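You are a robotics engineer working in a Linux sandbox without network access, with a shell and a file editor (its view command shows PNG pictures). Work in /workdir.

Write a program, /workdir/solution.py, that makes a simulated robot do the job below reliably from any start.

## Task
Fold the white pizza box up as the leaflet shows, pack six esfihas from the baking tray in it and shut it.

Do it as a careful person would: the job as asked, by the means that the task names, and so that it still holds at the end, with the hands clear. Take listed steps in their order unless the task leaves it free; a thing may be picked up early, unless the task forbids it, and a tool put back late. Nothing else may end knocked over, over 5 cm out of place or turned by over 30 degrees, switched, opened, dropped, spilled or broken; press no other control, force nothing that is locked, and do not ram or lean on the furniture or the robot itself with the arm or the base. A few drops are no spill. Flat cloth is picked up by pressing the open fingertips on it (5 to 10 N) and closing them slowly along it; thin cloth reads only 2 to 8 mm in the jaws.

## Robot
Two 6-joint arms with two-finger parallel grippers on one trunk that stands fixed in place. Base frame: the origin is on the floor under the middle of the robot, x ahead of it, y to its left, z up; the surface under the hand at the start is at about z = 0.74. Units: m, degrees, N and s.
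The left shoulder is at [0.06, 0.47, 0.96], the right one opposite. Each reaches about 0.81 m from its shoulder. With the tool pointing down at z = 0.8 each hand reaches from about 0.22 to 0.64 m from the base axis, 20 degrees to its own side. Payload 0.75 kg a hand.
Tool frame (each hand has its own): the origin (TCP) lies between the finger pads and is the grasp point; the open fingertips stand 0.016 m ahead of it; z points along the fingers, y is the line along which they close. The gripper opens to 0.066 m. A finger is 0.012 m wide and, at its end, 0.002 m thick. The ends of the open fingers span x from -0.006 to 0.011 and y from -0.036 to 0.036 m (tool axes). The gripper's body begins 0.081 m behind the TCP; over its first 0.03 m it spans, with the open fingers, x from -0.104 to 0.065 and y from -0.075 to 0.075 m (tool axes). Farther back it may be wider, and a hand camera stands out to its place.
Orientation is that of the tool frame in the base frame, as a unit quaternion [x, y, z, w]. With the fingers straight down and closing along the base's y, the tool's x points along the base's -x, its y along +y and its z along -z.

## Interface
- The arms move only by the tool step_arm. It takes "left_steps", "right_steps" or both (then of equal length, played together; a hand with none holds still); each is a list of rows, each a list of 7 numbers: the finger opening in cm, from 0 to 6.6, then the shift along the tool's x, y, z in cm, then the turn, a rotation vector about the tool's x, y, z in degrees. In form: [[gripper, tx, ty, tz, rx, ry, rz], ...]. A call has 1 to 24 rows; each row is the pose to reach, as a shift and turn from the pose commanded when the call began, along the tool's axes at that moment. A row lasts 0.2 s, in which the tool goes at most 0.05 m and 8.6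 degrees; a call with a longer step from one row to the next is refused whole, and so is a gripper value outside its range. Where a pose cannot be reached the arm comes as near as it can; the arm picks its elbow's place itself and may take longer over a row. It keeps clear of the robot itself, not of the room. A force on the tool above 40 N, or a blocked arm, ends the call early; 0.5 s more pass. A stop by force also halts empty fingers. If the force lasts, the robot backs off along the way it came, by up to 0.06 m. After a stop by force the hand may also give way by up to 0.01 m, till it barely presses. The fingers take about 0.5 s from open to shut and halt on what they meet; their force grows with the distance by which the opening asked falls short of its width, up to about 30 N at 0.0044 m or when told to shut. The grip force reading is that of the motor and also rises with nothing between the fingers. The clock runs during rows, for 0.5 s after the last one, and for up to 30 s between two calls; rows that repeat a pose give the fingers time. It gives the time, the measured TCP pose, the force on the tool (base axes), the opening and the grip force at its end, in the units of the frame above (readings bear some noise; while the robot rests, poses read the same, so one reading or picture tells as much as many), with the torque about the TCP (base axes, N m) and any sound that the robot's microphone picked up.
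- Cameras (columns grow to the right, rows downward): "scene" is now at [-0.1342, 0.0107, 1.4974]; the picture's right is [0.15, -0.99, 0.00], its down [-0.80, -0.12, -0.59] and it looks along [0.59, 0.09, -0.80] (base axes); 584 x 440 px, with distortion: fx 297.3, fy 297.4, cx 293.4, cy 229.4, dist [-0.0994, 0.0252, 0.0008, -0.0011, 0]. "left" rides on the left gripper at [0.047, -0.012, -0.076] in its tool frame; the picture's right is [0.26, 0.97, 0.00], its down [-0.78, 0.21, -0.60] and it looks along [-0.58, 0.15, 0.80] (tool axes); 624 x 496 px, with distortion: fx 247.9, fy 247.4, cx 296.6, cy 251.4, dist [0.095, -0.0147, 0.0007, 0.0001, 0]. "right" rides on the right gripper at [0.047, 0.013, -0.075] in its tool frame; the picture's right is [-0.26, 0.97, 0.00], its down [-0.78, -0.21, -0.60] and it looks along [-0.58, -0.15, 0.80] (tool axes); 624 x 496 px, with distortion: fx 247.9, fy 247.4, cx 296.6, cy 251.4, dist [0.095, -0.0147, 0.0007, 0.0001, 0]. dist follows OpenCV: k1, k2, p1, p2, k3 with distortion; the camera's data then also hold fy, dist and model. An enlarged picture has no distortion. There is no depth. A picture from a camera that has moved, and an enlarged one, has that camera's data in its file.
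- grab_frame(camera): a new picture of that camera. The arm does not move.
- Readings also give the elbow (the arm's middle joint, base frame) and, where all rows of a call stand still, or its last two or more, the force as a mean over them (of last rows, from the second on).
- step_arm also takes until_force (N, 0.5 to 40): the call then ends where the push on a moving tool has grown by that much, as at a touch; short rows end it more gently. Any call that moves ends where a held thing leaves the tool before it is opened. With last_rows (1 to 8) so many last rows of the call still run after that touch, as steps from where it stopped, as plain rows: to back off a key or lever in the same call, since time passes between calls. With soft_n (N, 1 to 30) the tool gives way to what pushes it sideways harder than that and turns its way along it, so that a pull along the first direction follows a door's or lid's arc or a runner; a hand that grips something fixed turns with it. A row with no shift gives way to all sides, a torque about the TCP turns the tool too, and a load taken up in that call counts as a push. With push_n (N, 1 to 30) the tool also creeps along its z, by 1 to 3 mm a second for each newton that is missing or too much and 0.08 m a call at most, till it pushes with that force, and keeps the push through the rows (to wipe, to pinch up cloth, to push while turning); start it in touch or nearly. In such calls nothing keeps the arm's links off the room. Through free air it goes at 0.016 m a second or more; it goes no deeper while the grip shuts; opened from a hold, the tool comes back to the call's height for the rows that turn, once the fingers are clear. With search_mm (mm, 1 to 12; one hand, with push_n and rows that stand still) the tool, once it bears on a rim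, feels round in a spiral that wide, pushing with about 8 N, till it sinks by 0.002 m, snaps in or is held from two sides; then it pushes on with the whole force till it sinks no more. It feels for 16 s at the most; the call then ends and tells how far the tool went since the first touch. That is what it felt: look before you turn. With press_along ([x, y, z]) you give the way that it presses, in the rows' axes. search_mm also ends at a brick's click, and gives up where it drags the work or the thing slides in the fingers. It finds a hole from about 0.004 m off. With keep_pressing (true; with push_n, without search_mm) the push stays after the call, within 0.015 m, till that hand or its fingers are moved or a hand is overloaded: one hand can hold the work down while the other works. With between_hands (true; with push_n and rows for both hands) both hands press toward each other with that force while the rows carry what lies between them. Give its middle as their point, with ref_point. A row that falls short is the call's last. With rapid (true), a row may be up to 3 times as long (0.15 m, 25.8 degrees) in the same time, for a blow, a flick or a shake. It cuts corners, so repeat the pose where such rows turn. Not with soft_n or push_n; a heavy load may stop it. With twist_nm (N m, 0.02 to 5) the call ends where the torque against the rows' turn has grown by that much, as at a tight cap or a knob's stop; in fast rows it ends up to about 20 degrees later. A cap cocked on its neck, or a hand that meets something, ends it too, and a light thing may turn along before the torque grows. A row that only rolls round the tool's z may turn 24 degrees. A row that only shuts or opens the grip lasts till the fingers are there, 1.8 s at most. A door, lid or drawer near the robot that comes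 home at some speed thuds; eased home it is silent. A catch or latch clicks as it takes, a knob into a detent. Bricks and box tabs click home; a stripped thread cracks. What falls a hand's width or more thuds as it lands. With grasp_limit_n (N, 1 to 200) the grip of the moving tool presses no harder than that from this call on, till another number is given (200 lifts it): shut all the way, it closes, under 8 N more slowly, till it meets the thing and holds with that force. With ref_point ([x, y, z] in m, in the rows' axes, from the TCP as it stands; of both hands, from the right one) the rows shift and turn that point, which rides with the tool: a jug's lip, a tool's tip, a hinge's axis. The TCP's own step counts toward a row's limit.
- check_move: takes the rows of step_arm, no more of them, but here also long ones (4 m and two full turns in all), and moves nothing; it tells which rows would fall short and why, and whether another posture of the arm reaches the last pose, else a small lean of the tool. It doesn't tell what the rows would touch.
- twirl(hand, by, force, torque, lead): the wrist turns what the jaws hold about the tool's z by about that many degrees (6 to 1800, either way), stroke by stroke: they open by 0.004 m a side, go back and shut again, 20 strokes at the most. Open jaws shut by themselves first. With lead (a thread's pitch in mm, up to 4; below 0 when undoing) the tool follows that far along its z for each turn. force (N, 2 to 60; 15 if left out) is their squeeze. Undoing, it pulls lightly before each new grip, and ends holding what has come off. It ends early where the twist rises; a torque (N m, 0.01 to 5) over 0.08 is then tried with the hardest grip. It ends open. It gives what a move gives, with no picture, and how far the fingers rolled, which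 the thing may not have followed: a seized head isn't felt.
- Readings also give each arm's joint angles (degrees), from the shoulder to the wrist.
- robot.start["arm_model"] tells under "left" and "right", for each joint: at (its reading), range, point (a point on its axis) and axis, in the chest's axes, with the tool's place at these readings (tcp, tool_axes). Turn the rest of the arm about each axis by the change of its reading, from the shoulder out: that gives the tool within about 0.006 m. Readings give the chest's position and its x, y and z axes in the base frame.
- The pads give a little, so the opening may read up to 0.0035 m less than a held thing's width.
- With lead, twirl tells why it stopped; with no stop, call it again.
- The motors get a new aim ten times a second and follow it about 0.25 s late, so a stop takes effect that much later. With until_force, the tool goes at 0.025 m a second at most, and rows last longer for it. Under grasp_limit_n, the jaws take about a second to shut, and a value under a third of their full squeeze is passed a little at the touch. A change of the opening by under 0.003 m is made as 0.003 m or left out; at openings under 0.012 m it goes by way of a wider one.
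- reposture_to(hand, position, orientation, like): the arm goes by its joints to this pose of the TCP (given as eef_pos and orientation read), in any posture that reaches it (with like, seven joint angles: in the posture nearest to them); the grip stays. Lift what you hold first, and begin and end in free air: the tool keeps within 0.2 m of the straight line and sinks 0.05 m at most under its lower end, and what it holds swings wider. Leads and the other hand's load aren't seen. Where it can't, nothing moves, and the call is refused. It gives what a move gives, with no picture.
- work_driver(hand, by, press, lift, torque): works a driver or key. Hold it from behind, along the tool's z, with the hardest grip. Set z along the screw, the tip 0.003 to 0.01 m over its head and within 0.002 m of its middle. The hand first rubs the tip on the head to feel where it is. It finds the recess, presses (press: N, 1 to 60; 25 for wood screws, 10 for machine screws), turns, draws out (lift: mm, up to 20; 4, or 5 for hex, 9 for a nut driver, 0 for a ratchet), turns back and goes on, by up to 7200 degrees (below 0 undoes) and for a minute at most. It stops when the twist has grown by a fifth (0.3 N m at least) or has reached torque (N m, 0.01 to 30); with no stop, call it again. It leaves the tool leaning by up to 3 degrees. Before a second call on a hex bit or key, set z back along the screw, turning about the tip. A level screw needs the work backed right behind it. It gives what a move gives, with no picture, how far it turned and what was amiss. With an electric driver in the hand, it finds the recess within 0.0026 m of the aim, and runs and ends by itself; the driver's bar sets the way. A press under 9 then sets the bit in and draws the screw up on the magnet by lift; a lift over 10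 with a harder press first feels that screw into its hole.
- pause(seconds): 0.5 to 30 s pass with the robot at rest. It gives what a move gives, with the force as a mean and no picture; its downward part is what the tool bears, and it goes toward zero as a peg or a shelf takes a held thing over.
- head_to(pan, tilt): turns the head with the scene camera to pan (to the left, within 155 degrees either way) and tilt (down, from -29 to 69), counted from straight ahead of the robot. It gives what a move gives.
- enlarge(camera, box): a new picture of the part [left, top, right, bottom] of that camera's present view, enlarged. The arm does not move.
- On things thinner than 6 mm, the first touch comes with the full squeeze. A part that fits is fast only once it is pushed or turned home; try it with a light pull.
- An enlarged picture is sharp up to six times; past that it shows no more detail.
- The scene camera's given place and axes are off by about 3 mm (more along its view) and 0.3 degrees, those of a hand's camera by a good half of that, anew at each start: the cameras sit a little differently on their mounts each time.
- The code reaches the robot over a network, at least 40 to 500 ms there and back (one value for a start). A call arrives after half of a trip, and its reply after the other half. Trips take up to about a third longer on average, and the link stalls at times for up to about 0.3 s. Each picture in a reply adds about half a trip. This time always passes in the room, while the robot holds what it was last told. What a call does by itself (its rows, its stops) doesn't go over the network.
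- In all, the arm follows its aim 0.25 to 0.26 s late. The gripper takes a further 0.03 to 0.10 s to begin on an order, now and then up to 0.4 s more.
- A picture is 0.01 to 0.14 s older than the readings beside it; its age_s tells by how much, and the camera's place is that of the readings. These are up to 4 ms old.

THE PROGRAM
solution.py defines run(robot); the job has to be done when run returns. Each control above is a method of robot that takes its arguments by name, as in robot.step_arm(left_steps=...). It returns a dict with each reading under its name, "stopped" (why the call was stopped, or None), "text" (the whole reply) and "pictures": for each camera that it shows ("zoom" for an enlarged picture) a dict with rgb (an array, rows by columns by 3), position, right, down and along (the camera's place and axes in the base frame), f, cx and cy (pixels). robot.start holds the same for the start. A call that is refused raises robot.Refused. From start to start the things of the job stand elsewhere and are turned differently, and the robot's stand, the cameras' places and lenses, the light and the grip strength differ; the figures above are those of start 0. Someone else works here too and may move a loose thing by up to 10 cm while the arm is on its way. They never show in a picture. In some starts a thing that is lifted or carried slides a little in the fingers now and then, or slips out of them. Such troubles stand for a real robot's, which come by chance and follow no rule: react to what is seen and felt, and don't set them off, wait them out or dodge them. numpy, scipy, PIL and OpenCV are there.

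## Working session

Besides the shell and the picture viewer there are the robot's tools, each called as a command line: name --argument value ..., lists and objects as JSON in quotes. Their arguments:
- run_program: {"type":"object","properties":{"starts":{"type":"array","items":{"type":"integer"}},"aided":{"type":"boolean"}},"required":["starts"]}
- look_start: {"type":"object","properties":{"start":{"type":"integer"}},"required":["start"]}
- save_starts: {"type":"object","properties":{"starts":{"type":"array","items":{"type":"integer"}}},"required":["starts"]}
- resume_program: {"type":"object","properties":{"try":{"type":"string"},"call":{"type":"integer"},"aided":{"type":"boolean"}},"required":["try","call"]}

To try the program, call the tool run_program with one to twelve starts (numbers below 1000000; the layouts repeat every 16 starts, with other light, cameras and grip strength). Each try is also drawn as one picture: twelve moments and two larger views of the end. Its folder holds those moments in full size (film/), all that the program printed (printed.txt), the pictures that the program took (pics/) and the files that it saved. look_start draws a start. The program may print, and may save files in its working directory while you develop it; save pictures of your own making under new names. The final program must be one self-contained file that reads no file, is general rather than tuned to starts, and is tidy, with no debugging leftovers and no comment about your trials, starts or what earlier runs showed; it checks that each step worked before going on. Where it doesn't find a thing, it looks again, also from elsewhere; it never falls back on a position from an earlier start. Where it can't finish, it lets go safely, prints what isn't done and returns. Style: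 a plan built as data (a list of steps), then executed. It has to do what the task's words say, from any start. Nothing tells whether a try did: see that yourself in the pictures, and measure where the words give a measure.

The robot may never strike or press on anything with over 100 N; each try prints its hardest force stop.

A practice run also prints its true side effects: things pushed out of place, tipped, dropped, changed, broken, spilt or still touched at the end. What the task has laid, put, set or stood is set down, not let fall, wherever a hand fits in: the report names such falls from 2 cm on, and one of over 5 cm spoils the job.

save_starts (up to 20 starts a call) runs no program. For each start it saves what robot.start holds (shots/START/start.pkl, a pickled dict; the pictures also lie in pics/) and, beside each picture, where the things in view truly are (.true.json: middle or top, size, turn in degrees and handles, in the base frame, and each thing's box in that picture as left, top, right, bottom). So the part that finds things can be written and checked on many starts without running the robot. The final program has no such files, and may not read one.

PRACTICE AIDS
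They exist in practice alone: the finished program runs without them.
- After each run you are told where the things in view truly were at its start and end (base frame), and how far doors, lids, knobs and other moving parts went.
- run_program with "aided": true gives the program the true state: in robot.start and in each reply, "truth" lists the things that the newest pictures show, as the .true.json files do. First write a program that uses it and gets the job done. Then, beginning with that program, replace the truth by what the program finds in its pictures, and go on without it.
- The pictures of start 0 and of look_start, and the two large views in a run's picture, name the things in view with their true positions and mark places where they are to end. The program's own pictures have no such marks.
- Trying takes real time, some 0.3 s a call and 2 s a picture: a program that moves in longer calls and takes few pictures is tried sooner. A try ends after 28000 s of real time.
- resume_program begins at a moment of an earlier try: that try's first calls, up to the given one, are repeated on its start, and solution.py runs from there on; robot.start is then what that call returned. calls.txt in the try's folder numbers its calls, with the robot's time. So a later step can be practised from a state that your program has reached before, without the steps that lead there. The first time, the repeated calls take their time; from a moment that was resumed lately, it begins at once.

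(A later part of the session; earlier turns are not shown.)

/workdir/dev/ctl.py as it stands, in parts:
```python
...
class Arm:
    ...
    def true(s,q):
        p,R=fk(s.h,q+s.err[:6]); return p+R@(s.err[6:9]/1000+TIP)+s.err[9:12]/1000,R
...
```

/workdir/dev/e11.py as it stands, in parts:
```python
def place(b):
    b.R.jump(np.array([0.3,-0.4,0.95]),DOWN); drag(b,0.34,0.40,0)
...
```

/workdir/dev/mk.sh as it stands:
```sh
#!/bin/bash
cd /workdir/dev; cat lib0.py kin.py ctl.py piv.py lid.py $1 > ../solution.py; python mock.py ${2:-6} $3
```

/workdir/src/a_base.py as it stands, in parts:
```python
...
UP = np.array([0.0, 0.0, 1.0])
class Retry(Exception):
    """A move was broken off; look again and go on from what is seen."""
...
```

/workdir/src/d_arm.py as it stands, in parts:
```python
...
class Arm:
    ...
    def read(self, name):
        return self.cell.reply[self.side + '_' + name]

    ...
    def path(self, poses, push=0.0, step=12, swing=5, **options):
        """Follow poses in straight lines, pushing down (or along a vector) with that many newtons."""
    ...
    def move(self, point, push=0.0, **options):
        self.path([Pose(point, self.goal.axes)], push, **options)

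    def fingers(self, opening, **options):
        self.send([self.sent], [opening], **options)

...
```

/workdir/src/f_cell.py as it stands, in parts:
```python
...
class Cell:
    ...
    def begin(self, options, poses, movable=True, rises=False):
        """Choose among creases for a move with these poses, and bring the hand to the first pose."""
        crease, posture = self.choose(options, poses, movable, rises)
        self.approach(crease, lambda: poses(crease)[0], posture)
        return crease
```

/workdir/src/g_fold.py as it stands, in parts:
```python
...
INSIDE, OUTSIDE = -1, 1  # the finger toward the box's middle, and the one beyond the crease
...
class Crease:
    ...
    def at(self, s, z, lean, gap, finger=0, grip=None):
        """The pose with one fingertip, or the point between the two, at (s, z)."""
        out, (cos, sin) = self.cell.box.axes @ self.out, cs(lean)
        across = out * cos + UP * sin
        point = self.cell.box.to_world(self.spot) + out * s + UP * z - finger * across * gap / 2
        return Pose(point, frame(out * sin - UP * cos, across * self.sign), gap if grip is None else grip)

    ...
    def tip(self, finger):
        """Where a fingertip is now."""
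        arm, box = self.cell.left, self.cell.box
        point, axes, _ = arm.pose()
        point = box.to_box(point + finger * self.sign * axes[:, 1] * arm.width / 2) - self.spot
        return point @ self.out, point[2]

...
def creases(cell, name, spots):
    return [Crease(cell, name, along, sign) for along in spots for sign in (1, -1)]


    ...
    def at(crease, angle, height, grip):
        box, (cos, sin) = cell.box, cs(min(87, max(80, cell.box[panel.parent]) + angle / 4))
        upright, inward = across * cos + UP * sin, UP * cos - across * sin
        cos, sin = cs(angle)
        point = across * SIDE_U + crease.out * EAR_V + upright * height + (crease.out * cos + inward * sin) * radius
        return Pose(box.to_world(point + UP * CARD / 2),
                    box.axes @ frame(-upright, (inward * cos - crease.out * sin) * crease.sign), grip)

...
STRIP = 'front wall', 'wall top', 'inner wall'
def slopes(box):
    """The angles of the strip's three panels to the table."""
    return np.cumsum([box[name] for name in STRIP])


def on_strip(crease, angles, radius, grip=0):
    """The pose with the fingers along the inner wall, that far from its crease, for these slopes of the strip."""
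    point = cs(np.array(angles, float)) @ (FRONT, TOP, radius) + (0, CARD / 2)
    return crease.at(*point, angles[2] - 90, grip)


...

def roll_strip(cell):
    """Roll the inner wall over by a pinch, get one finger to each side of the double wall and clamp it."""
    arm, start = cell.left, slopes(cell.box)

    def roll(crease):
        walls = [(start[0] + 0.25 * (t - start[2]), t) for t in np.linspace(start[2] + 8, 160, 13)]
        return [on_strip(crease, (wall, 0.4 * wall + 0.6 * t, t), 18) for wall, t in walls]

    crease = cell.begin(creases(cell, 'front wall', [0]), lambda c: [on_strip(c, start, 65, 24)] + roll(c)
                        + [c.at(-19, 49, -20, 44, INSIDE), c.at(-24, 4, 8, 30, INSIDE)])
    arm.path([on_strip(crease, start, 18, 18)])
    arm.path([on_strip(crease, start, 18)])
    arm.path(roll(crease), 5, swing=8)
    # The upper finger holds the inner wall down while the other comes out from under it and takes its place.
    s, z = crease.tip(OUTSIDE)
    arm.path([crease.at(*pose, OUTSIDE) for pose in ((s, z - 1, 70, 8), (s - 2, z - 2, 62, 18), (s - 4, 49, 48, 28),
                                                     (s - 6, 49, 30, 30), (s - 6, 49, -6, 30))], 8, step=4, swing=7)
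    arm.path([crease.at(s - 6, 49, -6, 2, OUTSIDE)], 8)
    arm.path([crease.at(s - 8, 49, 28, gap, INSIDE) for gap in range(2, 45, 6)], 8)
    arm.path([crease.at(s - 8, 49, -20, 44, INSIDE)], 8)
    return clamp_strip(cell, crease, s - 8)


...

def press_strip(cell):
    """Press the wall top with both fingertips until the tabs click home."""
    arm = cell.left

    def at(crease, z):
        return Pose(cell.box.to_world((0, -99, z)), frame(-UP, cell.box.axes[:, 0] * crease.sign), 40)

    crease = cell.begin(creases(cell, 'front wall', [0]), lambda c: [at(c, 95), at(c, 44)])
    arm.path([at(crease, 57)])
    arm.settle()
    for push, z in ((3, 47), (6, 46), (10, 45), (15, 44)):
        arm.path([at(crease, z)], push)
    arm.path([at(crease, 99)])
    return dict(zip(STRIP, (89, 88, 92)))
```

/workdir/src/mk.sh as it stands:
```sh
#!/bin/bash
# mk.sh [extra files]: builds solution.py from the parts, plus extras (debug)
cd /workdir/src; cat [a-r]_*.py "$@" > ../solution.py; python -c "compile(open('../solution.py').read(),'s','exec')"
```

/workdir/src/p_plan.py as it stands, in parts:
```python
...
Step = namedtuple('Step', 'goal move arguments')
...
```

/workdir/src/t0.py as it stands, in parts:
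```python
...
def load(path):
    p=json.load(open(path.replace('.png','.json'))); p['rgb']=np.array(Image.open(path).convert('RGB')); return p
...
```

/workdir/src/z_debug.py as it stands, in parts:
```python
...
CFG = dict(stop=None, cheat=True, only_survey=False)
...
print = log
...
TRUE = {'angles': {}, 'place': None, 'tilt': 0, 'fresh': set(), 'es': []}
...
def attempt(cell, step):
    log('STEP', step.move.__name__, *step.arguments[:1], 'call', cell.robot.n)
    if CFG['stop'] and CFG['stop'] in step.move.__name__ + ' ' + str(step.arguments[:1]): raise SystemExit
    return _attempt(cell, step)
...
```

```bash
cd /workdir/dev; ls; grep -n "^def " piv.py lid.py e24.py; sed -n '/^def over/,/^def [a-z]*2/p' piv.py | head -120
```

```text
an2.py
an3.py
cal0.py
ctl.py
e1.py
e10.py
e11.py
e12.py
e13.py
e14.py
e15.py
e16.py
e17.py
e18.py
e19.py
e2.py
e20.py
e21.py
e22.py
e23.py
e24.py
e3.py
e4.py
e5.py
e6.py
e7.py
e8.py
e9.py
fit0.py
kin.py
last.sh
lib0.py
lid.py
map1.py
mk.sh
mock.py
piv.py
tips.py
tips2.py
top.py
util.py
piv.py:2:def swing(p,R,O,axis,deg): Q=rot(axis,deg); return O+Q@(p-O),Q@R
piv.py:16:def width(L): return L.b.last[L.h+'_gripper_width']*1000
piv.py:17:def pry(b,L,f,se,press,sq,leans,out=7,push=3,dg=9,verbose=True,turn=4,flat=-1.5):
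piv.py:29:def drag(b,x,y,at=(0,60)):
piv.py:34:def angle(b,n,d=0): return b.angles().get(n,d) if not b.last.get('mock') else d
piv.py:35:def carry(b,L,x,y,yaw,lift=0.004):
piv.py:42:def earcarry(b,u,sv,x,y,yaw):
piv.py:48:def cs(a): return np.cos(np.radians(a)),np.sin(np.radians(a))
piv.py:49:def held(f,lean,r,g=3,gc=0): c,s=cs(90+lean); return f.at(r*c,1.5+r*s,lean,g,0,gc)
piv.py:50:def bite(b,L,f,th,lean,Lf=41.8,ra=8,slack=12,press=5,grip=200):
piv.py:54:def turn(b,L,f,r,leans,press=8,verbose=True):
piv.py:58:def letgo(b,L,f,r,th):
piv.py:61:def side(b,su,v=50):
piv.py:66:def shift(b,x,y,yaw,th=82,sides=(1,-1)):
piv.py:74:def ear(b,su,sv,top=148,back=85,press=10,rho=36,z=18):
piv.py:85:def refresh(b): b.look(0,60,20,130)
piv.py:86:def pitch(b,su,sv,top,press=8,rho=30):
piv.py:93:def strip(b,d=(10,1,1)):
piv.py:98:def curl1(b,lean=-48,top=52,press=6,share=0.4):
piv.py:106:def frontpry(b,leans,press=18,sq=9):
piv.py:108:def chain(f,a,r,lean=None,g=3,gc=0,dz=0):
piv.py:112:def raise1(b,lean=-48,r=16):
piv.py:120:def raise2(b,lean=-48,r=28,top=103):
piv.py:124:def front(b): b.sync(); return Fold(b,0,-106.5,(0,-1),b.L.sg)
piv.py:125:def over(b,r=28,top=162):
piv.py:131:def tuck(b):
piv.py:138:def overbend(b,L,f,r,top,press=8):
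piv.py:145:def side3(b,su,v=30,top=160,r=28):
piv.py:148:def fold(b,L,f,a,th0,top,Lf=41.8,press=18,short=4,verbose=True):
piv.py:163:def side3(b,su,v=30,top=162):
piv.py:165:def tuck(b):
piv.py:172:def over(b,r=18,top=160):
piv.py:180:def tuck(b):
piv.py:186:def tuck(b):
piv.py:193:def tuck(b):
piv.py:201:def over(b,r=22,top=162):
piv.py:209:def tuck(b):
piv.py:215:def homeA(b):
piv.py:220:def over(b,r=22,top=162,mid=126):
piv.py:228:def tuck(b):
piv.py:234:def homeA(b):
piv.py:239:def over(b,r=20,top=162,mid=138):
piv.py:248:def tuck(b):
piv.py:254:def homeA(b):
piv.py:259:def tuck(b):
piv.py:266:def homeA(b):
piv.py:270:def tuck(b):
piv.py:277:def homeA(b):
piv.py:281:def homeA(b):
piv.py:288:def pressA(b):
piv.py:293:def homeA(b):
lid.py:1:def lidlook(b): b.look(0,250,20,75)
lid.py:2:def hover(b,v):
lid.py:4:def tab(b,f,z,lean=-40,top=52,r=8,Lf=34):
lid.py:8:def ear2(b,su,sv,tops=(148,160,172),back=95,press=10,rho=40,z=24):
lid.py:18:def tipup(b,tops=(15,25,32,40,46),dig=3):
lid.py:26:def tab(b,f,z,lean=-36,top=36,Lf=34):
lid.py:30:def wing1(b,su,v=280): lidlook(b); do(b,lambda b:(lidlook(b),tab(b,Fold(b,97.5*su,v,(su,0)),hover(b,v)))); lidlook(b); b.L.show('lid')
lid.py:31:def wing2(b,su,v=280,top=170): do(b,lambda b:(lidlook(b),fold(b,b.L,Fold(b,97.5*su,v,(su,0)),38,angle(b,('right' if su>0 else 'left')+' lid wing',45),top,Lf=34))); lidlook(b); b.L.show('lid')
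lid.py:32:def flap1(b): do(b,lambda b:(lidlook(b),tab(b,Fold(b,0,350.5,(0,1)),hover(b,385)))); lidlook(b); b.L.show('lid')
lid.py:33:def flap2(b): do(b,lambda b:(lidlook(b),fold(b,b.L,Fold(b,0,350.5,(0,1)),40,angle(b,'lid flap',60),170,Lf=34.5))); lidlook(b); b.L.show('lid')
lid.py:34:def tilted(P,close,t,h='right'):
lid.py:36:def least(A,P,close):
lid.py:41:def rise(A,z=0.88): p,R=A.goal; A.move(np.array([p[0],p[1],max(p[2],z)]),step=0.04)
lid.py:42:def pack(b):
lid.py:53:def planar(s,p,R,flip):
lid.py:58:def tilted(P,close,t,h='right'): d=P-SHOULDER[h]; return Rz(np.arctan2(d[1],d[0]))@Ry(np.pi-np.radians(t))
lid.py:59:def least(A,P,close):
lid.py:64:def wing1(b,su,v=280):
lid.py:67:def lidpose(b,al,be,d,off,tilt,sg,g=0.05):
lid.py:70:def close(b):
lid.py:77:def liftlid(b,top=50):
lid.py:85:def close(b):
lid.py:91:def home(b):
e24.py:1:def wingD(b): pass
e24.py:2:def check1(b):
e24.py:7:def flapA(b):
e24.py:9:def moveP(b): rise(b.L); refresh(b); shift(b,0.33,0.09,-8); print('\n'*3)
e24.py:10:def closeB(b):
e24.py:22:def run(robot): play(robot,[wingD,check1,flapA,moveP,closeB])
def over(b,r=28,top=162):
    L=b.L; f=front(b); P,a=strip(b,(48,8,8)); L.path([chain(f,a,r,g=14,gc=14)]); L.path([chain(f,a,r)])
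    def ang(t): t1=a[0]+(t-a[2])*0.27; return t1,t1+(t-t1)*0.62,t
    L.path([chain(f,ang(t),r) for t in np.linspace(a[2]+8,top,13)],turn=8,force=(0,0,-5)); L.show('over'); f=front(b); l=top-90
    x,z=f.tip(L,1); print(x,z); L.path([f.at(x,z-2,l,8,1),f.at(x-1,z-8,l-6,14,1),f.at(x-1,43,l-20,20,1)],force=(0,0,-4),step=0.004); L.show('down'); f=front(b); x,z=f.tip(L,1); print(x,z); b.look(0,-100,20,60)
    L.path([f.at(-25,41,30,24,1),f.at(-25,39,-4,24,1)],force=(0,0,-5)); L.show('upright'); f=front(b); print(f.tip(L,1)); b.look(0,-100,20,60)
def tuck(b):
    L=b.L; f=front(b)
    L.path([f.at(-26,38,-4,2,1)],force=(0,0,-5),step=0.002); L.path([f.at(-28,37,22,2,-1)],force=(0,0,-5)); L.show('closed'); L.path([f.at(-28,37,22,g,-1) for g in range(8,54,6)],force=(0,0,-5)); L.show('swapped'); f=front(b); print(f.tip(L,-1))
    L.path([f.at(-30,36,6,48,-1),f.at(-29,33,0,36,-1),f.at(-26,26,0,29,-1)],force=(0,0,-4),step=0.005); L.show('half'); b.look(0,-100,20,60); f=front(b); print(f.tip(L,-1))
    L.path([f.at(-20,20,0,22,-1),f.at(-9,16,0,10,-1,6)],force=(0,0,-4),step=0.004); L.show('shut')
    L.path([f.at(-9,9,0,10,-1,6)],force=(0,0,-12),step=0.004); L.show('pressed'); b.look(0,-100,20,60)
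    L.fingers(0.02); L.show('open'); L.fingers(0.04); L.move(L.goal[0]+[0,0,0.08]); L.show('off'); b.look(0,-100,20,60)
def overbend(b,L,f,r,top,press=8):
    """from a shallow pinch: turn, then the outer tip carries the flap on while the inner one stands on the card"""
    turn(b,L,f,r,[54],press,False); way=[]
    for phi,g in((146,14),(148,22),((148+top)/2,24),(top,24)):
        c,s=cs(phi); z=3+r*s; way.append(f.at(r*c,z-1,min(54,np.degrees(np.arcsin(min(1,(z-3)/g)))),g,1))
    L.path(way,force=(0,0,-press-3),step=0.004); L.show('flat'); print(np.round(f.tip(L,1)),np.round(f.tip(L,-1)))
    L.path([f.at(r*cs(150)[0],3+r*cs(150)[1],15,24,1),f.at(-12,30,5,26,1),f.at(8,36,0,30,1),f.at(12,65,0,30,1)]); b.sync(); L.show('off')
def side3(b,su,v=30,top=160,r=28):
    L=b.L; th=angle(b,'right side' if su>0 else 'left side',72); f=Fold(b,101.5*su,v,(su,0)).pick(L,0,range(-10,60,8)); l=max(th-90,-10)
    L.go(*held(f,l,65,26,26)); L.path([held(f,l,r,26,26)]); L.settle(); L.fingers(0); overbend(b,L,f,r,top)
def fold(b,L,f,a,th0,top,Lf=41.8,press=18,short=4,verbose=True):
    """inner tip stands on the card, a inside the crease; the outer finger draws the flap over"""
    f.pick(L,-a+20,range(-5,52,8)); way=[]; A=np.array([-a,3.]); rt=Lf-12
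    for phi in np.arange(th0,top+6,6).clip(0,top):
        c,s=cs(phi); n=np.array([s,-c])*1.5+[0,1.5]
        if phi<=135: l=min(45,(phi-th0)*0.95); g=(n+Lf*np.array([c,s])-A)@cs(l); rt=min(Lf-10,(A+g*np.array(cs(l))-n)@[c,s])
        else: d=n+rt*np.array([c,s])-A; l=min(45,np.degrees(np.arctan2(d[1],d[0]))); g=np.hypot(*d); rt-=0.8
        way.append((l,min(66,g)))
    L.go(*f.at(-a,60,0,66,-1)); L.path([f.at(-a,15,0,66,-1)]); f.O[2]+=L.touch(f.at(-a,3,0,66,-1)[0],2)-0.001; L.path([f.at(-a,3,0,66,-1)],force=(0,0,-press))
    n=len(way)*2//3
    for part in(way[:n],way[n:]):
        L.path([f.at(-a,3,l,g,-1,g-short) for l,g in part],force=(0,0,-press),turn=8)
        if verbose: L.show('fold l=%.0f g=%.0f'%part[-1]); print(np.round(f.tip(L,1)),np.round(f.tip(L,-1)))
    a=-f.tip(L,-1)[0]; g0=width(L); L.path([f.at(-a,3,l,g,-1) for l,g in zip([30,35,35,30,22,14,6,0],np.linspace(g0+4,66,8))],force=(0,0,-press*0.6),turn=8)
    L.path([f.at(-a+4,15,0,66,-1),f.at(-a+4,60,0,66,-1)]); b.sync(); L.show('off')
def side3(b,su,v=30,top=162):
    fold(b,b.L,Fold(b,101.5*su,v,(su,0)),45,angle(b,'right side' if su>0 else 'left side',72),top)
def tuck(b):
    L=b.L; f=front(b)
    L.path([f.at(-26,38,-4,2,1)],force=(0,0,-5),step=0.002); L.path([f.at(-28,36,20,2,-1),f.at(-28,36,42,2,-1)],force=(0,0,-5)); L.show('closed'); L.path([f.at(-28,36,42,g,-1) for g in range(8,50,6)],force=(0,0,-5)); L.show('swapped'); f=front(b); print(f.tip(L,-1))
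    L.path([f.at(-29,35,20,46,-1),f.at(-29,34,0,42,-1),f.at(-29,31,0,33,-1),f.at(-26,26,0,29,-1)],force=(0,0,-4),step=0.005); L.show('half'); b.look(0,-100,20,60); f=front(b); print(f.tip(L,-1))
    L.path([f.at(-20,20,0,22,-1),f.at(-9,16,0,10,-1,6)],force=(0,0,-4),step=0.004); L.show('shut')
    L.path([f.at(-9,9,0,10,-1,6)],force=(0,0,-12),step=0.004); L.show('pressed'); b.look(0,-100,20,60)
    L.fingers(0.02); L.show('open'); L.fingers(0.04); L.move(L.goal[0]+[0,0,0.08]); L.show('off'); b.look(0,-100,20,60)
def over(b,r=18,top=160):
    L=b.L; f=front(b); P,a=strip(b,(48,8,8)); L.path([chain(f,a,r,g=14,gc=14)]); L.path([chain(f,a,r)])
    def ang(t): t1=a[0]+(t-a[2])*0.25; return t1,t1+(t-t1)*0.6,t
    L.path([chain(f,ang(t),r) for t in np.linspace(a[2]+8,top,13)],turn=8,force=(0,0,-5)); L.show('over'); l=top-90
    x,z=f.tip(L,1); print(x,z); F=(0,0,-8); x1=x-6; z1=49
    L.path([f.at(x,z-1,l,8,1),f.at(x-2,z-2,l-8,18,1),f.at(x-4,z1,l-22,28,1),f.at(x1,z1,30,30,1),f.at(x1,z1,-6,30,1)],force=F,step=0.004,turn=7); L.show('upright'); print(f.tip(L,1)); b.look(0,-100,20,60)
    L.path([f.at(x1,z1,-6,2,1)],force=F,step=0.002); L.path([f.at(x1-2,z1,28,2,-1)],force=F); L.show('closed'); L.path([f.at(x1-2,z1,28,g,-1) for g in range(8,50,6)],force=F); L.show('swapped'); print(f.tip(L,-1))
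    L.path([f.at(x1-2,z1,-20,44,-1)],force=F); L.show('behind'); b.look(0,-100,20,60); L.x1=x1-2
def tuck(b):
    L=b.L; f=Fold(b,0,-106.5,(0,-1),L.sg); F=(0,0,-7)
    L.path([f.at(L.x1,46,-20,32,-1),f.at(-20,38,-12,27,-1),f.at(-22,28,0,25,-1)],force=F,step=0.004); L.show('half'); b.look(0,-100,20,60)
    L.path([f.at(-20,20,0,22,-1),f.at(-9,18,0,10,-1,6)],force=(0,0,-4),step=0.004); L.show('shut')
    L.path([f.at(-9,11,0,10,-1,6)],force=(0,0,-12),step=0.004); L.show('pressed'); b.look(0,-100,20,60)
    L.fingers(0.016); L.show('open'); L.fingers(0.04); L.move(L.goal[0]+[0,0,0.08]); L.show('off'); b.look(0,-100,20,60)
def tuck(b):
    L=b.L; f=Fold(b,0,-106.5,(0,-1),L.sg); F=(0,0,-6)
    L.path([f.at(L.x1,46,-20,32,-1),f.at(-21,38,-12,28,-1),f.at(-25,28,0,28,-1)],force=F,step=0.004); L.show('half')
    L.path([f.at(-25,19,0,28,-1)],force=(0,0,-3),step=0.004); L.show('low')
    L.path([f.at(-17,20,-2,19,-1)],step=0.002); L.show('riding')
    L.path([f.at(-9,22,-5,10,-1,5)],step=0.002); L.show('shut'); b.look(0,-100,20,60)
    L.fingers(0.016); L.show('open'); L.fingers(0.04); L.move(L.goal[0]+[0,0,0.08]); L.show('off'); b.look(0,-100,20,60)
def tuck(b):
    L=b.L; f=Fold(b,0,-106.5,(0,-1),L.sg); F=(0,0,-6)
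    L.path([f.at(L.x1,46,-20,32,-1),f.at(-21,38,-12,28,-1),f.at(-25,28,0,28,-1)],force=F,step=0.004); L.show('half')
    L.path([f.at(-26,16,0,29,-1),f.at(-26,5,0,29,-1)],force=(0,0,-4),step=0.004); L.show('low')
    L.path([f.at(-17,5,0,19,-1)],step=0.002); L.show('riding')
    L.path([f.at(-9,5,0,10,-1,6)],step=0.002); L.show('shut'); b.look(0,-100,20,60)
    L.path([f.at(-9,2,0,10,-1,6)],force=(0,0,-8),step=0.002); L.show('pressed')
    L.fingers(0.016); L.show('open'); L.fingers(0.04); L.move(L.goal[0]+[0,0,0.08]); L.show('off'); b.look(0,-100,20,60)
def over(b,r=22,top=162):
    L=b.L; f=front(b); P,a=strip(b,(48,8,8)); L.path([chain(f,a,r,g=14,gc=14)]); L.path([chain(f,a,r)])
    L.path([chain(f,(45,58,t),r) for t in np.linspace(a[2]+8,top,13)],turn=8,force=(0,0,-6)); L.show('over'); l=top-90
    L.path([chain(f,(66,82,top),r)],force=(0,0,-3),step=0.004); L.show('over2')
    x,z=f.tip(L,1); print(x,z); F=(0,0,-7); x1=-13; z1=52
    L.path([f.at(x,z-1,l,8,1),f.at(x-2,z-2,l-8,16,1),f.at((x+x1)/2,z1,l-22,26,1),f.at(x1,z1,30,26,1),f.at(x1,z1,-6,26,1)],force=F,step=0.004,turn=7); L.show('upright'); print(f.tip(L,1)); b.look(0,-100,20,60)
    L.path([f.at(x1,z1,-6,2,1)],force=F,step=0.002); L.path([f.at(x1-2,z1,28,2,-1)],force=F); L.show('closed'); L.path([f.at(x1-2,z1,28,g,-1) for g in range(8,50,6)],force=F); L.show('swapped'); print(f.tip(L,-1))
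    L.path([f.at(x1-2,z1,-20,44,-1)],force=F); L.show('behind'); b.look(0,-100,20,60); L.x1=x1-2
def tuck(b):
    L=b.L; f=Fold(b,0,-106.5,(0,-1),L.sg); F=(0,0,-6)
    L.path([f.at(L.x1,49,-20,32,-1),f.at(-20,41,-12,27,-1),f.at(-22,31,0,25,-1)],force=F,step=0.004); L.show('half')
    L.path([f.at(-21,20,0,24,-1)],force=(0,0,-4),step=0.004); L.show('low')
    L.path([f.at(-15,18,0,17,-1)],step=0.002); L.show('riding')
    L.path([f.at(-9,18,0,10,-1,7)],step=0.002); L.show('shut'); b.look(0,-100,20,60)
def homeA(b):
    L=b.L; f=Fold(b,0,-106.5,(0,-1),L.sg)
    L.path([f.at(-9,12,0,10,-1,7)],force=(0,0,-8),step=0.002); L.show('pressed')
    L.path([f.at(-9,9,0,10,-1,7)],force=(0,0,-14),step=0.002); L.show('pressed')
    L.fingers(0.016); L.show('open'); L.fingers(0.04); L.move(L.goal[0]+[0,0,0.08]); L.show('off'); b.look(0,-100,20,60)
def over(b,r=22,top=162,mid=126):
    L=b.L; f=front(b); P,a=strip(b,(48,8,8)); L.path([chain(f,a,r,g=14,gc=14)]); L.path([chain(f,a,r)])
    L.path([chain(f,(45,58,t),r) for t in np.linspace(a[2]+8,mid,9)],turn=8,force=(0,0,-6)); L.show('over'); l=top-90
    L.path([chain(f,(62,80,mid),r),chain(f,(72,92,mid+15),r),chain(f,(72,105,top),r)],force=(0,0,-4),step=0.004); L.show('over2')
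    x,z=f.tip(L,1); print(x,z); F=(0,0,-7); x1=-13; z1=52
    L.path([f.at(x,z-1,l,8,1),f.at(x-2,z-2,l-8,16,1),f.at((x+x1)/2,z1,l-22,26,1),f.at(x1,z1,30,26,1),f.at(x1,z1,-6,26,1)],force=F,step=0.004,turn=7); L.show('upright'); print(f.tip(L,1)); b.look(0,-100,20,60)
    L.path([f.at(x1,z1,-6,2,1)],force=F,step=0.002); L.path([f.at(x1-2,z1,28,2,-1)],force=F); L.show('closed'); L.path([f.at(x1-2,z1,28,g,-1) for g in range(8,50,6)],force=F); L.show('swapped'); print(f.tip(L,-1))
    L.path([f.at(x1-2,z1,-20,44,-1)],force=F); L.show('behind'); b.look(0,-100,20,60); L.x1=x1-2
def tuck(b):
    L=b.L; f=Fold(b,0,-106.5,(0,-1),L.sg); F=(0,0,-6)
    L.path([f.at(L.x1,49,-20,34,-1),f.at(-22,41,-12,30,-1),f.at(-25,32,0,28,-1)],force=F,step=0.004); L.show('half')
    L.path([f.at(-21,27,0,23,-1)],force=(0,0,-3),step=0.002); L.show('low')
    L.path([f.at(-15,25,0,17,-1)],step=0.002); L.show('riding')
    L.path([f.at(-9,25,0,10,-1,0)],step=0.002); L.show('shut'); b.look(0,-100,20,60)
def homeA(b):
    L=b.L; f=Fold(b,0,-106.5,(0,-1),L.sg)
    L.path([f.at(-9,21,0,10,-1,0)],force=(0,0,-8),step=0.002); L.show('pressed')
    L.path([f.at(-9,18,0,10,-1,0)],force=(0,0,-15),step=0.002); L.show('pressed')
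    L.fingers(0.016); L.show('open'); L.fingers(0.04); L.move(L.goal[0]+[0,0,0.08]); L.show('off'); b.look(0,-100,20,60)
def over(b,r=20,top=162,mid=138):
    L=b.L; f=front(b); P,a=strip(b,(48,8,8)); L.path([chain(f,a,r,g=14,gc=14)]); L.path([chain(f,a,r)])
    L.path([chain(f,(62,70,80),r),chain(f,(74,88,100),r),chain(f,(76,104,120),r),chain(f,(76,118,mid),r)],turn=8,force=(0,0,-4)); L.show('over'); l=top-90
    L.path([chain(f,(58,95,mid-10),r),chain(f,(45,84,mid-5),r),chain(f,(42,82,top),r)],force=(0,0,-6),step=0.006); L.show('over2')
    L.path([chain(f,(72,105,top),r)],force=(0,0,-3),step=0.006); L.show('over3')
    x,z=f.tip(L,1); print(x,z); F=(0,0,-7); x1=-14; z1=51
```

```bash
cd /workdir/src; python - <<'E'
import re
s=open('g_fold.py').read()
a=s.index('def roll_strip(cell):'); b=s.index('def press_strip(cell):')
new='''def expect(holds, otherwise):
    if not holds:
        raise Retry(otherwise)


def roll_strip(cell):
    """Roll the inner wall over by a pinch, get one finger to each side of the double wall and clamp it."""
    arm, start = cell.left, slopes(cell.box)

    def roll(crease):
        # The wall comes upright first; only then does the wall top's crease take the bend.
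        poses = []
        for share in np.linspace(0, 1, 16)[1:]:
            raised, slope = min(1, share / 0.6), start[2] + share * (160 - start[2])
            angles = start[0] + raised * (93 - start[0]), slope - cell.box['inner wall'] - 8 * raised, slope
            poses.append(on_strip(crease, angles, 18))
        return poses

    crease = cell.begin(creases(cell, 'front wall', [0]), lambda c: [on_strip(c, start, 65, 24)] + roll(c)
                        + [c.at(-29, 46, -25, 44, INSIDE), c.at(-24, 4, 8, 30, INSIDE)])
    arm.path([on_strip(crease, start, 18, 18)])
    arm.path([on_strip(crease, start, 18)])
    arm.path(roll(crease)[:9], 3, swing=8)
    arm.path(roll(crease)[9:], 7, swing=8)
    # The upper finger holds the inner wall down while the other comes out from under it and takes its place.
    s, z = crease.tip(OUTSIDE)
    arm.path([crease.at(*pose, OUTSIDE) for pose in ((s, z - 1, 70, 8), (s - 1, z - 3, 62, 18), (s - 2, 47, 48, 28),
                                                     (s - 2, 46, 30, 32))], 8, step=4, swing=7)
    arm.path([crease.at(s - 2, 46, -22, 32, OUTSIDE)], 8, swing=7)
    expect(crease.tip(OUTSIDE)[1] < 53, 'the inner wall does not go down')
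    arm.path([crease.at(s - 2, 46, -22, 2, OUTSIDE)], 8)
    arm.path([crease.at(s - 4, 46, 25, 2, INSIDE)], 8, swing=7)
    arm.path([crease.at(s - 4, 46, 25, gap, INSIDE) for gap in range(8, 51, 6)], 8)
    arm.path([crease.at(s - 4, 46, -22, 50, INSIDE)], 8, swing=7)
    return clamp_strip(cell, crease, s - 4)


def clamp_strip(cell, crease, s):
    """From a fingertip on top of the inner wall: push that down, then squeeze it against the front wall."""
    arm = cell.left
    arm.path([crease.at(s, 45, -22, 6 - s, INSIDE), crease.at(-28, 38, -14, 32, INSIDE)], 7, step=4)
    arm.path([crease.at(-24, 29, -4, 27, INSIDE)], 6, step=4)
    arm.path([crease.at(-26, 16, 0, 29, INSIDE), crease.at(-26, 7, 0, 28, INSIDE),
              crease.at(-24, 4, 0, 25, INSIDE, 22)], 5, step=4)
    expect(crease.tip(INSIDE)[1] < 10, 'the inner wall does not go down')
    # The leaning pad lifts the inner wall's edge, so that its tabs ride over the base to their slots.
    arm.path([crease.at(-24, 4, 8, 30.5, INSIDE, 27)], 4, swing=2)
    arm.path([crease.at(-17, 5, 8, 23, INSIDE, 18)], step=2)
    arm.path([crease.at(-8, 6.2, 8, 15.3, INSIDE, 5)], step=2)
    s, z = crease.tip(INSIDE)
    for sink, push, squeeze in ((4, 6, 14), (6, 10, 14), (7, 10, 8), (7, 10, 5)):
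        arm.path([crease.at(s, z - sink, 8, 10, INSIDE, 0)], push, grasp_limit_n=squeeze)
    arm.fingers(20, grasp_limit_n=200)
    arm.fingers(40)
    arm.move(arm.goal.point + 80 * UP)
    return dict(zip(STRIP, (90, 73, 106)))


'''
open('g_fold.py','w').write(s[:a]+new+s[b:])
E
cat > cfg.py <<'E'
def _one(cell):
    attempt(cell, Step({}, roll_strip, []))
    if TRUE['angles']['front wall'] > 84: attempt(cell, Step({}, press_strip, []))
CFG['resume'] = _one
E
./mk.sh z_debug.py; sed -n 545,556p ../runs/085_start6/calls.txt | cut -c1-100;  sed -n 508,514p ../runs/085_start13/calls.txt | cut -c1-100
```

```text
545 1016.2 s step_arm
546 1018.2 s reposture_to
547 1019.5 s step_arm
548 1019.8 s grab_frame
549 1023.8 s reposture_to
550 1024.0 s grab_frame
551 1029.2 s reposture_to
552 1030.5 s step_arm
553 1030.7 s grab_frame
554 1032.6 s step_arm
555 1034.3 s step_arm
556 1037.8 s step_arm
508 855.4 s step_arm
509 855.5 s grab_frame
510 859.4 s reposture_to
511 859.5 s grab_frame
512 864.7 s reposture_to
513 865.8 s step_arm
514 865.9 s grab_frame
```

resume_program --try "085_start13" --call 511 --aided true

```text
start 13: the program ran to its end; ended at 873 s after 5 calls; force stops 4, the hardest at 57 N; side effects: none; picture: runs/086_start13/film.png
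truly, at the start (base frame, m): white pizza box middle [0.417, 0.166, 0.741], turned 18.0 degrees; esfiha middle [0.422, -0.139, 0.753], turned -148.0 degrees; white pizza box inside top [0.417, 0.168, 0.743], turned 18.0 degrees; esfiha middle [0.311, -0.173, 0.753], turned -98.0 degrees; esfiha middle [0.456, -0.25, 0.753], turned 62.0 degrees; esfiha middle [0.384, -0.211, 0.753], turned 162.0 degrees; esfiha middle [0.494, -0.177, 0.753], turned 112.0 degrees; esfiha middle [0.35, -0.1, 0.753], turned -48.0 degrees; white pizza box left side middle [0.3, 0.129, 0.741], turned to 0.0 degrees (shut 90.0, open 0.0); white pizza box left front ear middle [0.34, 0.005, 0.741], turned to 0.0 degrees (shut 90.0, open 0.0); white pizza box left back ear middle [0.261, 0.25, 0.741], turned to 0.0 degrees (shut 90.0, open 0.0); white pizza box front wall middle [0.456, 0.044, 0.741], turned to -0.0 degrees (shut 90.0, open 0.0); white pizza box wall top middle [0.464, 0.02, 0.741], turned to 0.0 degrees (shut 90.0, open 0.0); white pizza box back wall middle [0.378, 0.288, 0.741], turned to -0.0 degrees (shut 90.0, open 0.0); baking tray middle [0.403, -0.175, 0.744], turned 62.0 degrees; white pizza box inner wall middle [0.471, -0.003, 0.741], turned to 0.0 degrees (shut 90.0, open 0.0)
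truly, at the end (base frame, m): white pizza box middle [0.442, 0.241, 0.742], turned -5.0 degrees; esfiha middle [0.422, -0.139, 0.753], turned -148.0 degrees; white pizza box inside top [0.442, 0.243, 0.743], turned -5.0 degrees; esfiha middle [0.311, -0.173, 0.753], turned -98.0 degrees; esfiha middle [0.456, -0.25, 0.753], turned 62.0 degrees; esfiha middle [0.384, -0.211, 0.753], turned 162.0 degrees; esfiha middle [0.494, -0.177, 0.753], turned 112.0 degrees; esfiha middle [0.349, -0.1, 0.753], turned -48.0 degrees; white pizza box right side middle [0.552, 0.232, 0.761], turned to 63.2 degrees (shut 90.0, open 0.0); white pizza box left side middle [0.321, 0.251, 0.752], turned to 27.8 degrees (shut 90.0, open 0.0); white pizza box front wall middle [0.431, 0.113, 0.742], turned to 0.5 degrees (shut 90.0, open 0.0); white pizza box back wall middle [0.452, 0.369, 0.742], turned to -0.0 degrees (shut 90.0, open 0.0); white pizza box right front ear middle [0.529, 0.107, 0.767], turned to 31.9 degrees (shut 90.0, open 0.0); white pizza box wall top middle [0.429, 0.088, 0.742], turned to 0.0 degrees (shut 90.0, open 0.0); white pizza box right back ear middle [0.564, 0.359, 0.76], turned to -2.4 degrees (shut 90.0, open 0.0); white pizza box inner wall middle [0.427, 0.064, 0.742], turned to 0.0 degrees (shut 90.0, open 0.0)
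truly, parts that move: white pizza box left side turns from 90 (shut) to 0 (open) degrees: 0 at the start, -0.1 to 147.2 on the way, 27.8 at the end; white pizza box left front ear turns from 90 (shut) to 0 (open) degrees: 0 at the start, -24 to 142.5 on the way, 57.9 at the end; white pizza box left back ear turns from 90 (shut) to 0 (open) degrees: 0 at the start, -24.2 to 21.3 on the way, -2.4 at the end; white pizza box front wall turns from 90 (shut) to 0 (open) degrees: -0 at the start, -0.1 to 4.2 on the way, 0.5 at the end; white pizza box wall top turns from 90 (shut) to 0 (open) degrees: 0 at the start, -0.1 to 0.1 on the way, 0 at the end; white pizza box back wall turns from 90 (shut) to 0 (open) degrees: -0 at the start, -0.2 to 6.2 on the way, -0 at the end; white pizza box inner wall turns from 90 (shut) to 0 (open) degrees: 0 at the start, 0 to 0 on the way, 0 at the end; white pizza box lid flap turns from 90 (shut) to 0 (open) degrees: 0 at the start, 0 to 0 on the way, 0 at the end
done calls 3 real 6 ns=28 nfe=58 fs=63 ffe=32
```

```bash
cd /workdir; cat runs/086*/log.txt | cut -c1-200
```

```text
RESUMED /workdir/state2/859.40_0.3600.pkl 863.8 [440.4 240.1  -5.4] [ 0.  47.   2.   4.  -0.   0.   0.  27.8 57.9 -2.4  0.6 63.2 72.8 -2.4  0.9]
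STEP roll_strip call 0
 MOVE
again: the box cannot be moved
   1 fingers l @ -89 106 135 e -0 0 -0 F 5 -2 -2 g 65.9 0N nbe=-2 ns=28 fbe=-2 nfe=58 fs=63 box 440 240 -5  
   2 reposture_to  ffe=32
 LOOK 3 pic 1 t 870 place 444 274 -5 d 3.5 34.0 0.6  BAD fw 46/0 ffe 73/32
```

```bash
cd /workdir; ls runs | tail -3; cat src/cfg.py; grep -c "def expect" solution.py
```

```text
085_start5
085_start6
086_start13
def _one(cell):
    attempt(cell, Step({}, roll_strip, []))
    if TRUE['angles']['front wall'] > 84: attempt(cell, Step({}, press_strip, []))
CFG['resume'] = _one
2
```

resume_program --try "085_start5" --call 459 --aided true

```text
start 5: the program ran to its end; ended at 882 s after 51 calls; force stops 1, the hardest at 40 N; side effects: none; picture: runs/087_start5/film.png
truly, at the start (base frame, m): white pizza box middle [0.481, 0.239, 0.741], turned -4.0 degrees; esfiha middle [0.495, -0.109, 0.753], turned -127.0 degrees; white pizza box inside top [0.481, 0.241, 0.743], turned -4.0 degrees; esfiha middle [0.576, -0.273, 0.753], turned 123.0 degrees; esfiha middle [0.511, -0.224, 0.753], turned 23.0 degrees; esfiha middle [0.446, -0.175, 0.753], turned -77.0 degrees; esfiha middle [0.56, -0.159, 0.753], turned -27.0 degrees; esfiha middle [0.626, -0.208, 0.753], turned 73.0 degrees; white pizza box left front ear middle [0.35, 0.117, 0.741], turned to 0.0 degrees (shut 90.0, open 0.0); baking tray middle [0.536, -0.191, 0.744], turned -127.0 degrees; white pizza box wall top middle [0.471, 0.086, 0.741], turned to 0.0 degrees (shut 90.0, open 0.0); white pizza box inner wall middle [0.469, 0.062, 0.741], turned to 0.0 degrees (shut 90.0, open 0.0); white pizza box front wall middle [0.473, 0.111, 0.741], turned to -0.0 degrees (shut 90.0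, open 0.0); white pizza box left side middle [0.358, 0.247, 0.741], turned to 0.0 degrees (shut 90.0, open 0.0); white pizza box right front ear middle [0.595, 0.101, 0.741], turned to 0.0 degrees (shut 90.0, open 0.0); white pizza box left back ear middle [0.366, 0.374, 0.741], turned to 0.0 degrees (shut 90.0, open 0.0)
truly, at the end (base frame, m): white pizza box middle [0.373, 0.439, 0.742], turned 1.0 degrees; esfiha middle [0.495, -0.109, 0.753], turned -127.0 degrees; esfiha middle [0.576, -0.273, 0.753], turned 123.0 degrees; esfiha middle [0.511, -0.224, 0.753], turned 23.0 degrees; esfiha middle [0.446, -0.175, 0.753], turned -77.0 degrees; esfiha middle [0.56, -0.159, 0.753], turned -27.0 degrees; esfiha middle [0.626, -0.208, 0.753], turned 73.0 degrees; white pizza box wall top middle [0.374, 0.335, 0.785], turned to 90.1 degrees (shut 90.0, open 0.0); white pizza box inner wall middle [0.374, 0.339, 0.763], turned to 89.0 degrees (shut 90.0, open 0.0); white pizza box front wall middle [0.374, 0.332, 0.763], turned to 89.3 degrees (shut 90.0, open 0.0); white pizza box left side middle [0.271, 0.437, 0.763], turned to 89.1 degrees (shut 90.0, open 0.0); white pizza box right side middle [0.475, 0.44, 0.763], turned to 89.1 degrees (shut 90.0, open 0.0); leaflet middle [0.81, 0.273, 0.873], turned -78.0 degrees
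truly, parts that move: white pizza box left front ear turns from 90 (shut) to 0 (open) degrees: 0 at the start, -17.5 to 147.8 on the way, 89.5 at the end; white pizza box wall top turns from 90 (shut) to 0 (open) degrees: 0 at the start, -0.1 to 98 on the way, 90.1 at the end; white pizza box inner wall turns from 90 (shut) to 0 (open) degrees: 0 at the start, 0 to 109.3 on the way, 89 at the end; white pizza box front wall turns from 90 (shut) to 0 (open) degrees: -0 at the start, -0 to 96.1 on the way, 89.3 at the end; white pizza box left side turns from 90 (shut) to 0 (open) degrees: 0 at the start, -0.7 to 144.9 on the way, 89.1 at the end; white pizza box right front ear turns from 90 (shut) to 0 (open) degrees: 0 at the start, -11.3 to 140.3 on the way, 89.5 at the end; white pizza box left back ear turns from 90 (shut) to 0 (open) degrees: 0 at the start, -18.6 to 155.4 on the way, 85.4 at the end; white pizza box left lid wing turns from 90 (shut) to 0 (open) degrees: 0 at the start, 0 to 0.2 on the way, 0.2 at the end
done calls 49 real 81 iw=89 wt=90 fw=89 nfe=90 ffe=90 ns=89 fs=89 nbe=85 fbe=85
```

```bash
cd /workdir; cat runs/$(ls runs | tail -1)/log.txt | cut -c1-200
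```

```text
RESUMED /workdir/state2/800.30_0.3804.pkl 800.1 [376.2 438.8   0.4] [ 0.  46.9  4.3  4.3 -0.9  1.   0.6 75.1 76.3 85.5  1.2 73.6 73.5 84.3  0.3]
STEP roll_strip call 0
   1 reposture_to  iw=4 wt=4 fw=47 nfe=76 ffe=74 ns=75 fs=74 nbe=86 fbe=85
 hover fw 0 -106 -1 +1 3 pic 1 t 805 place 378 440 1 d 2.9 1.2 -0.5  
   4 roll_strip l @ 1 -148 53 e -0 1 -0 F 2 -1 2 g 17.7 0N  box 375 439 1  
   5 roll_strip l @ 1 -149 54 e 0 1 0 F -5 6 1 g 1.8 33N  box 376 439 1  
   6 roll_strip l @ 1 -96 65 e -1 1 -2 F 1 -0 4 g 1.8 33N iw=13 wt=13 fw=91 nfe=93 ffe=93 box 377 443 0  
   7 roll_strip l @ 2 -82 54 e 1 1 -0 F -5 0 15 g 1.8 33N iw=17 wt=49 fw=93 nfe=106 ffe=107 ns=78 fs=78 box 377 443 0  
   8 roll_strip l @ 2 -69 43 e 1 -2 5 F -0 2 15 g 33.5 4N wt=62 fw=92 nfe=105 ffe=105 ns=83 fs=83 box 377 443 0  
   9 roll_strip l @ 4 -69 56 e 2 -3 4 F -7 2 20 g 31.5 0N wt=68 ns=84 fs=84 box 377 443 0  
   10 roll_strip l @ 3 -86 48 e 2 3 2 F -2 6 12 g 1.5 0N wt=82 fw=86 nfe=93 ffe=93 ns=88 fs=88 box 377 452 0  
   11 roll_strip l @ 3 -85 45 e 1 4 -2 F 2 1 8 g 2.2 0N iw=16 wt=90 fw=85 nfe=90 ffe=90 ns=89 fs=89 box 377 452 0  
   12 roll_strip l @ 3 -104 55 e -1 4 -1 F 0 3 -1 g 50.0 0N iw=13 box 375 449 0  
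   13 roll_strip l @ 4 -106 34 e -0 2 -3 F -4 5 6 g 50.5 2N wt=91 box 375 449 0  
   14 clamp_strip l @ 4 -97 34 e -0 0 0 F 2 -4 6 g 32.5 1N iw=17 wt=96 fw=89 nfe=92 ffe=92 box 375 443 0  
   15 clamp_strip l @ 3 -95 31 e 1 3 3 F 3 -2 7 g 27.0 1N iw=31 wt=98 ns=90 fs=90 box 376 442 0  
   16 clamp_strip l @ 3 -95 5 e -0 -1 1 F -4 3 13 g 24.5 10N iw=62 wt=96 nfe=90 ffe=90 box 375 440 0  
   17 clamp_strip l @ 4 -94 7 e 1 2 1 F 5 -0 -0 g 28.0 7N iw=60 wt=94 fw=90 box 375 439 0  
   18 clamp_strip l @ 4 -99 7 e 1 -1 1 F -2 1 2 g 19.0 6N iw=93 wt=75 ns=88 fs=88 box 374 437 1  
   19 clamp_strip l @ 3 -103 7 e -1 2 -0 F -3 3 3 g 9.0 21N iw=109 wt=71 box 373 439 1  
   20 clamp_strip l @ 3 -103 6 e -1 0 3 F -7 2 19 g 9.2 21N  box 373 439 1  
   21 clamp_strip l @ 4 -102 5 e -0 0 4 F -10 4 26 g 9.2 21N iw=107 wt=73 box 373 438 1  
   22 clamp_strip l @ 4 -103 5 e -0 0 5 F 0 -0 5 g 9.7 7N  box 373 438 1  ['stopped in row 2 (left hand): the force on the tool passed its limit at 40 N (the readings are from after the stop); the com
again: stopped in row 2 (left hand): the force on the tool passed its limit at 40 N (the readings are from after the stop); the commanded pose is now the measured one
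   23 fingers l @ 3 -107 6 e 0 -2 1 F 1 -0 2 g 21.5 0N iw=104 wt=75 box 374 440 1  
   24 let_go l @ 5 -101 65 e 2 -1 4 F -1 0 -5 g 21.7 0N  box 374 440 1  
 LOOK 32 pic 4 t 855 place 373 443 0 d -1.3 2.8 -0.7 fw=98 BAD nfe 77/90 iw 6/103 fs 81/88 ffe 75/90 ns 75/88 wt 6/76 fw 98/90
STEP press_strip call 32
 hover fw 0 -106 +1 +1 35 pic 5 t 862 place 373 442 1 d -1.0 2.1 -0.5  
   36 press_strip l @ -2 -98 57 e -0 -1 -0 F 2 -1 3 g 40.0 0N  box 374 440 1  
   37 settle l @ -3 -96 56 e -1 1 -1 F 3 -1 -3 g 40.0 0N  box 374 440 1  
   38 settle l @ -2 -96 57 e -0 1 -0 F 4 -1 -4 g 40.0 0N  box 374 440 1  
   39 press_strip l @ -2 -95 48 e -1 2 1 F -1 2 10 g 39.8 0N iw=98 wt=80 box 374 440 1  
   40 press_strip l @ -2 -95 48 e -0 2 2 F -2 3 18 g 39.8 0N  box 374 440 1  ['heard: click, click']
   41 press_strip l @ -2 -95 47 e -0 2 2 F -2 4 22 g 39.8 0N iw=95 wt=84 box 374 440 1  
   42 press_strip l @ -2 -95 47 e -0 2 3 F -11 7 29 g 39.8 0N iw=90 wt=89 box 374 440 1 1 
   43 press_strip l @ -3 -99 97 e -1 -2 -2 F -1 0 -4 g 40.0 0N  box 374 440 1  
 LOOK 49 pic 7 t 877 place 376 440 1 d 2.1 0.2 -0.5 fw=89 wt=88 iw=102 BAD iw 102/89
```

```bash
cd /workdir; cat src/t2.py src/t0.py; python - <<'E'
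import json,numpy as np,glob
for n in range(16):
    T={}
    for f in glob.glob('/workdir/shots/%d/**/*.true.json'%n,recursive=True):
        for t in json.load(open(f))['things']: T[(t['name'],tuple(np.round(t.get('centre',t.get('top',[0])),3)))]=t
    es=np.array([k[1][:2] for k in T if k[0]=='esfiha']); tr=[T[k] for k in T if k[0]=='baking tray']
    print(n,len(es),tr and (tr[0]['centre'][:2],tr[0]['yaw'],tr[0].get('size')),'R',np.sort(np.round(np.linalg.norm(es-[.06,-.47],axis=1)*1000)).astype(int),'L',np.sort(np.round(np.linalg.norm(es-[.06,.47],axis=1)*1000)).astype(int))
E
```

```text
exec(open('/workdir/src/t0.py').read())
src=open('/workdir/src/mock.py').read().replace("G={}; exec(compile(open('/workdir/solution.py').read(),'/workdir/solution.py','exec'),G)","G=globals()").split("if __name__")[0]; exec(src)
import sys,glob,json,time,pickle
for f in sorted(glob.glob('/workdir/src/[a-r]_*.py')): exec(compile(open(f).read(),f,'exec'))
from PIL import Image
np.set_printoptions(suppress=True,precision=1,linewidth=200)
def load(path):
    p=json.load(open(path.replace('.png','.json'))); p['rgb']=np.array(Image.open(path).convert('RGB')); return p
def draw(view,box,k=1):
    im=cv2.resize(np.clip(view.rgb*220,0,255).astype(np.uint8),None,fx=k,fy=k,interpolation=cv2.INTER_CUBIC); e=expected_edges(view,box); _,st,hid=edge_evidence(view,e,1.5)
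    for p,s,h in zip(e.pixels,st.max(1),hid): cv2.circle(im,tuple(np.round(((p+.5)*k-.5)*16).astype(int)),14,(0,255,0) if s>0.12 else (0,80,255) if h else (255,0,0),-1,cv2.LINE_AA,4)
    return im
def montage(ims,c,path='/tmp/a.png'):
    h=max(i.shape[0] for i in ims); w=max(i.shape[1] for i in ims); W=np.zeros((h*-(-len(ims)//c),w*c,3),np.uint8)
    for i,m in enumerate(ims): W[i//c*h:i//c*h+m.shape[0],i%c*w:i%c*w+m.shape[1]]=m
    Image.fromarray(W).save(path)
def truth0(n): return json.load(open('/workdir/shots/%d/pics/000_scene.true.json'%n))
0 6 ([0.476, -0.208], -81.0, [0.175, 0.26, 0.009]) R [400 439 477 510 555 583] L [729 758 795 807 833 867]
1 6 [] R [485 490 507 566 570 586] L [512 557 585 625 660 695]
2 6 [] R [377 433 444 493 516 558] L [659 691 732 737 766 802]
3 6 ([0.421, -0.191], -83.0, [0.175, 0.26, 0.009]) R [365 414 437 478 512 548] L [687 716 752 767 792 824]
4 6 ([0.337, -0.142], 169.0, [0.175, 0.26, 0.009]) R [337 384 411 450 486 520] L [581 634 649 696 720 763]
5 6 ([0.536, -0.191], -127.0, [0.175, 0.26, 0.009]) R [486 514 552 565 589 624] L [724 752 804 828 883 905]
6 6 ([0.463, -0.254], 161.0, [0.175, 0.26, 0.009]) R [370 431 432 486 498 546] L [745 798 810 857 860 914]
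7 6 ([0.371, -0.085], -35.0, [0.175, 0.26, 0.009]) R [412 418 493 499 576 580] L [567 600 641 645 673 711]
8 6 [] R [425 459 502 532 582 607] L [642 652 671 723 732 750]
9 6 ([0.531, -0.161], 104.0, [0.175, 0.26, 0.009]) R [473 504 551 579 631 654] L [721 750 787 798 826 860]
10 6 ([0.468, -0.192], -25.0, [0.175, 0.26, 0.009]) R [402 450 474 515 549 585] L [701 744 773 794 813 858]
11 6 [] R [381 433 450 495 496 550] L [561 586 640 663 719 741]
12 6 ([0.418, -0.194], 140.0, [0.175, 0.26, 0.009]) R [364 385 445 462 527 541] L [689 717 752 768 793 825]
13 6 ([0.403, -0.175], 62.0, [0.175, 0.26, 0.009]) R [389 415 453 470 491 524] L [640 690 708 754 779 822]
14 6 ([0.379, -0.103], -76.0, [0.175, 0.26, 0.009]) R [396 450 464 511 536 578] L [599 616 644 681 696 720]
15 6 ([0.377, -0.238], -17.0, [0.175, 0.26, 0.009]) R [303 361 370 418 441 483] L [688 746 749 803 814 865]
```

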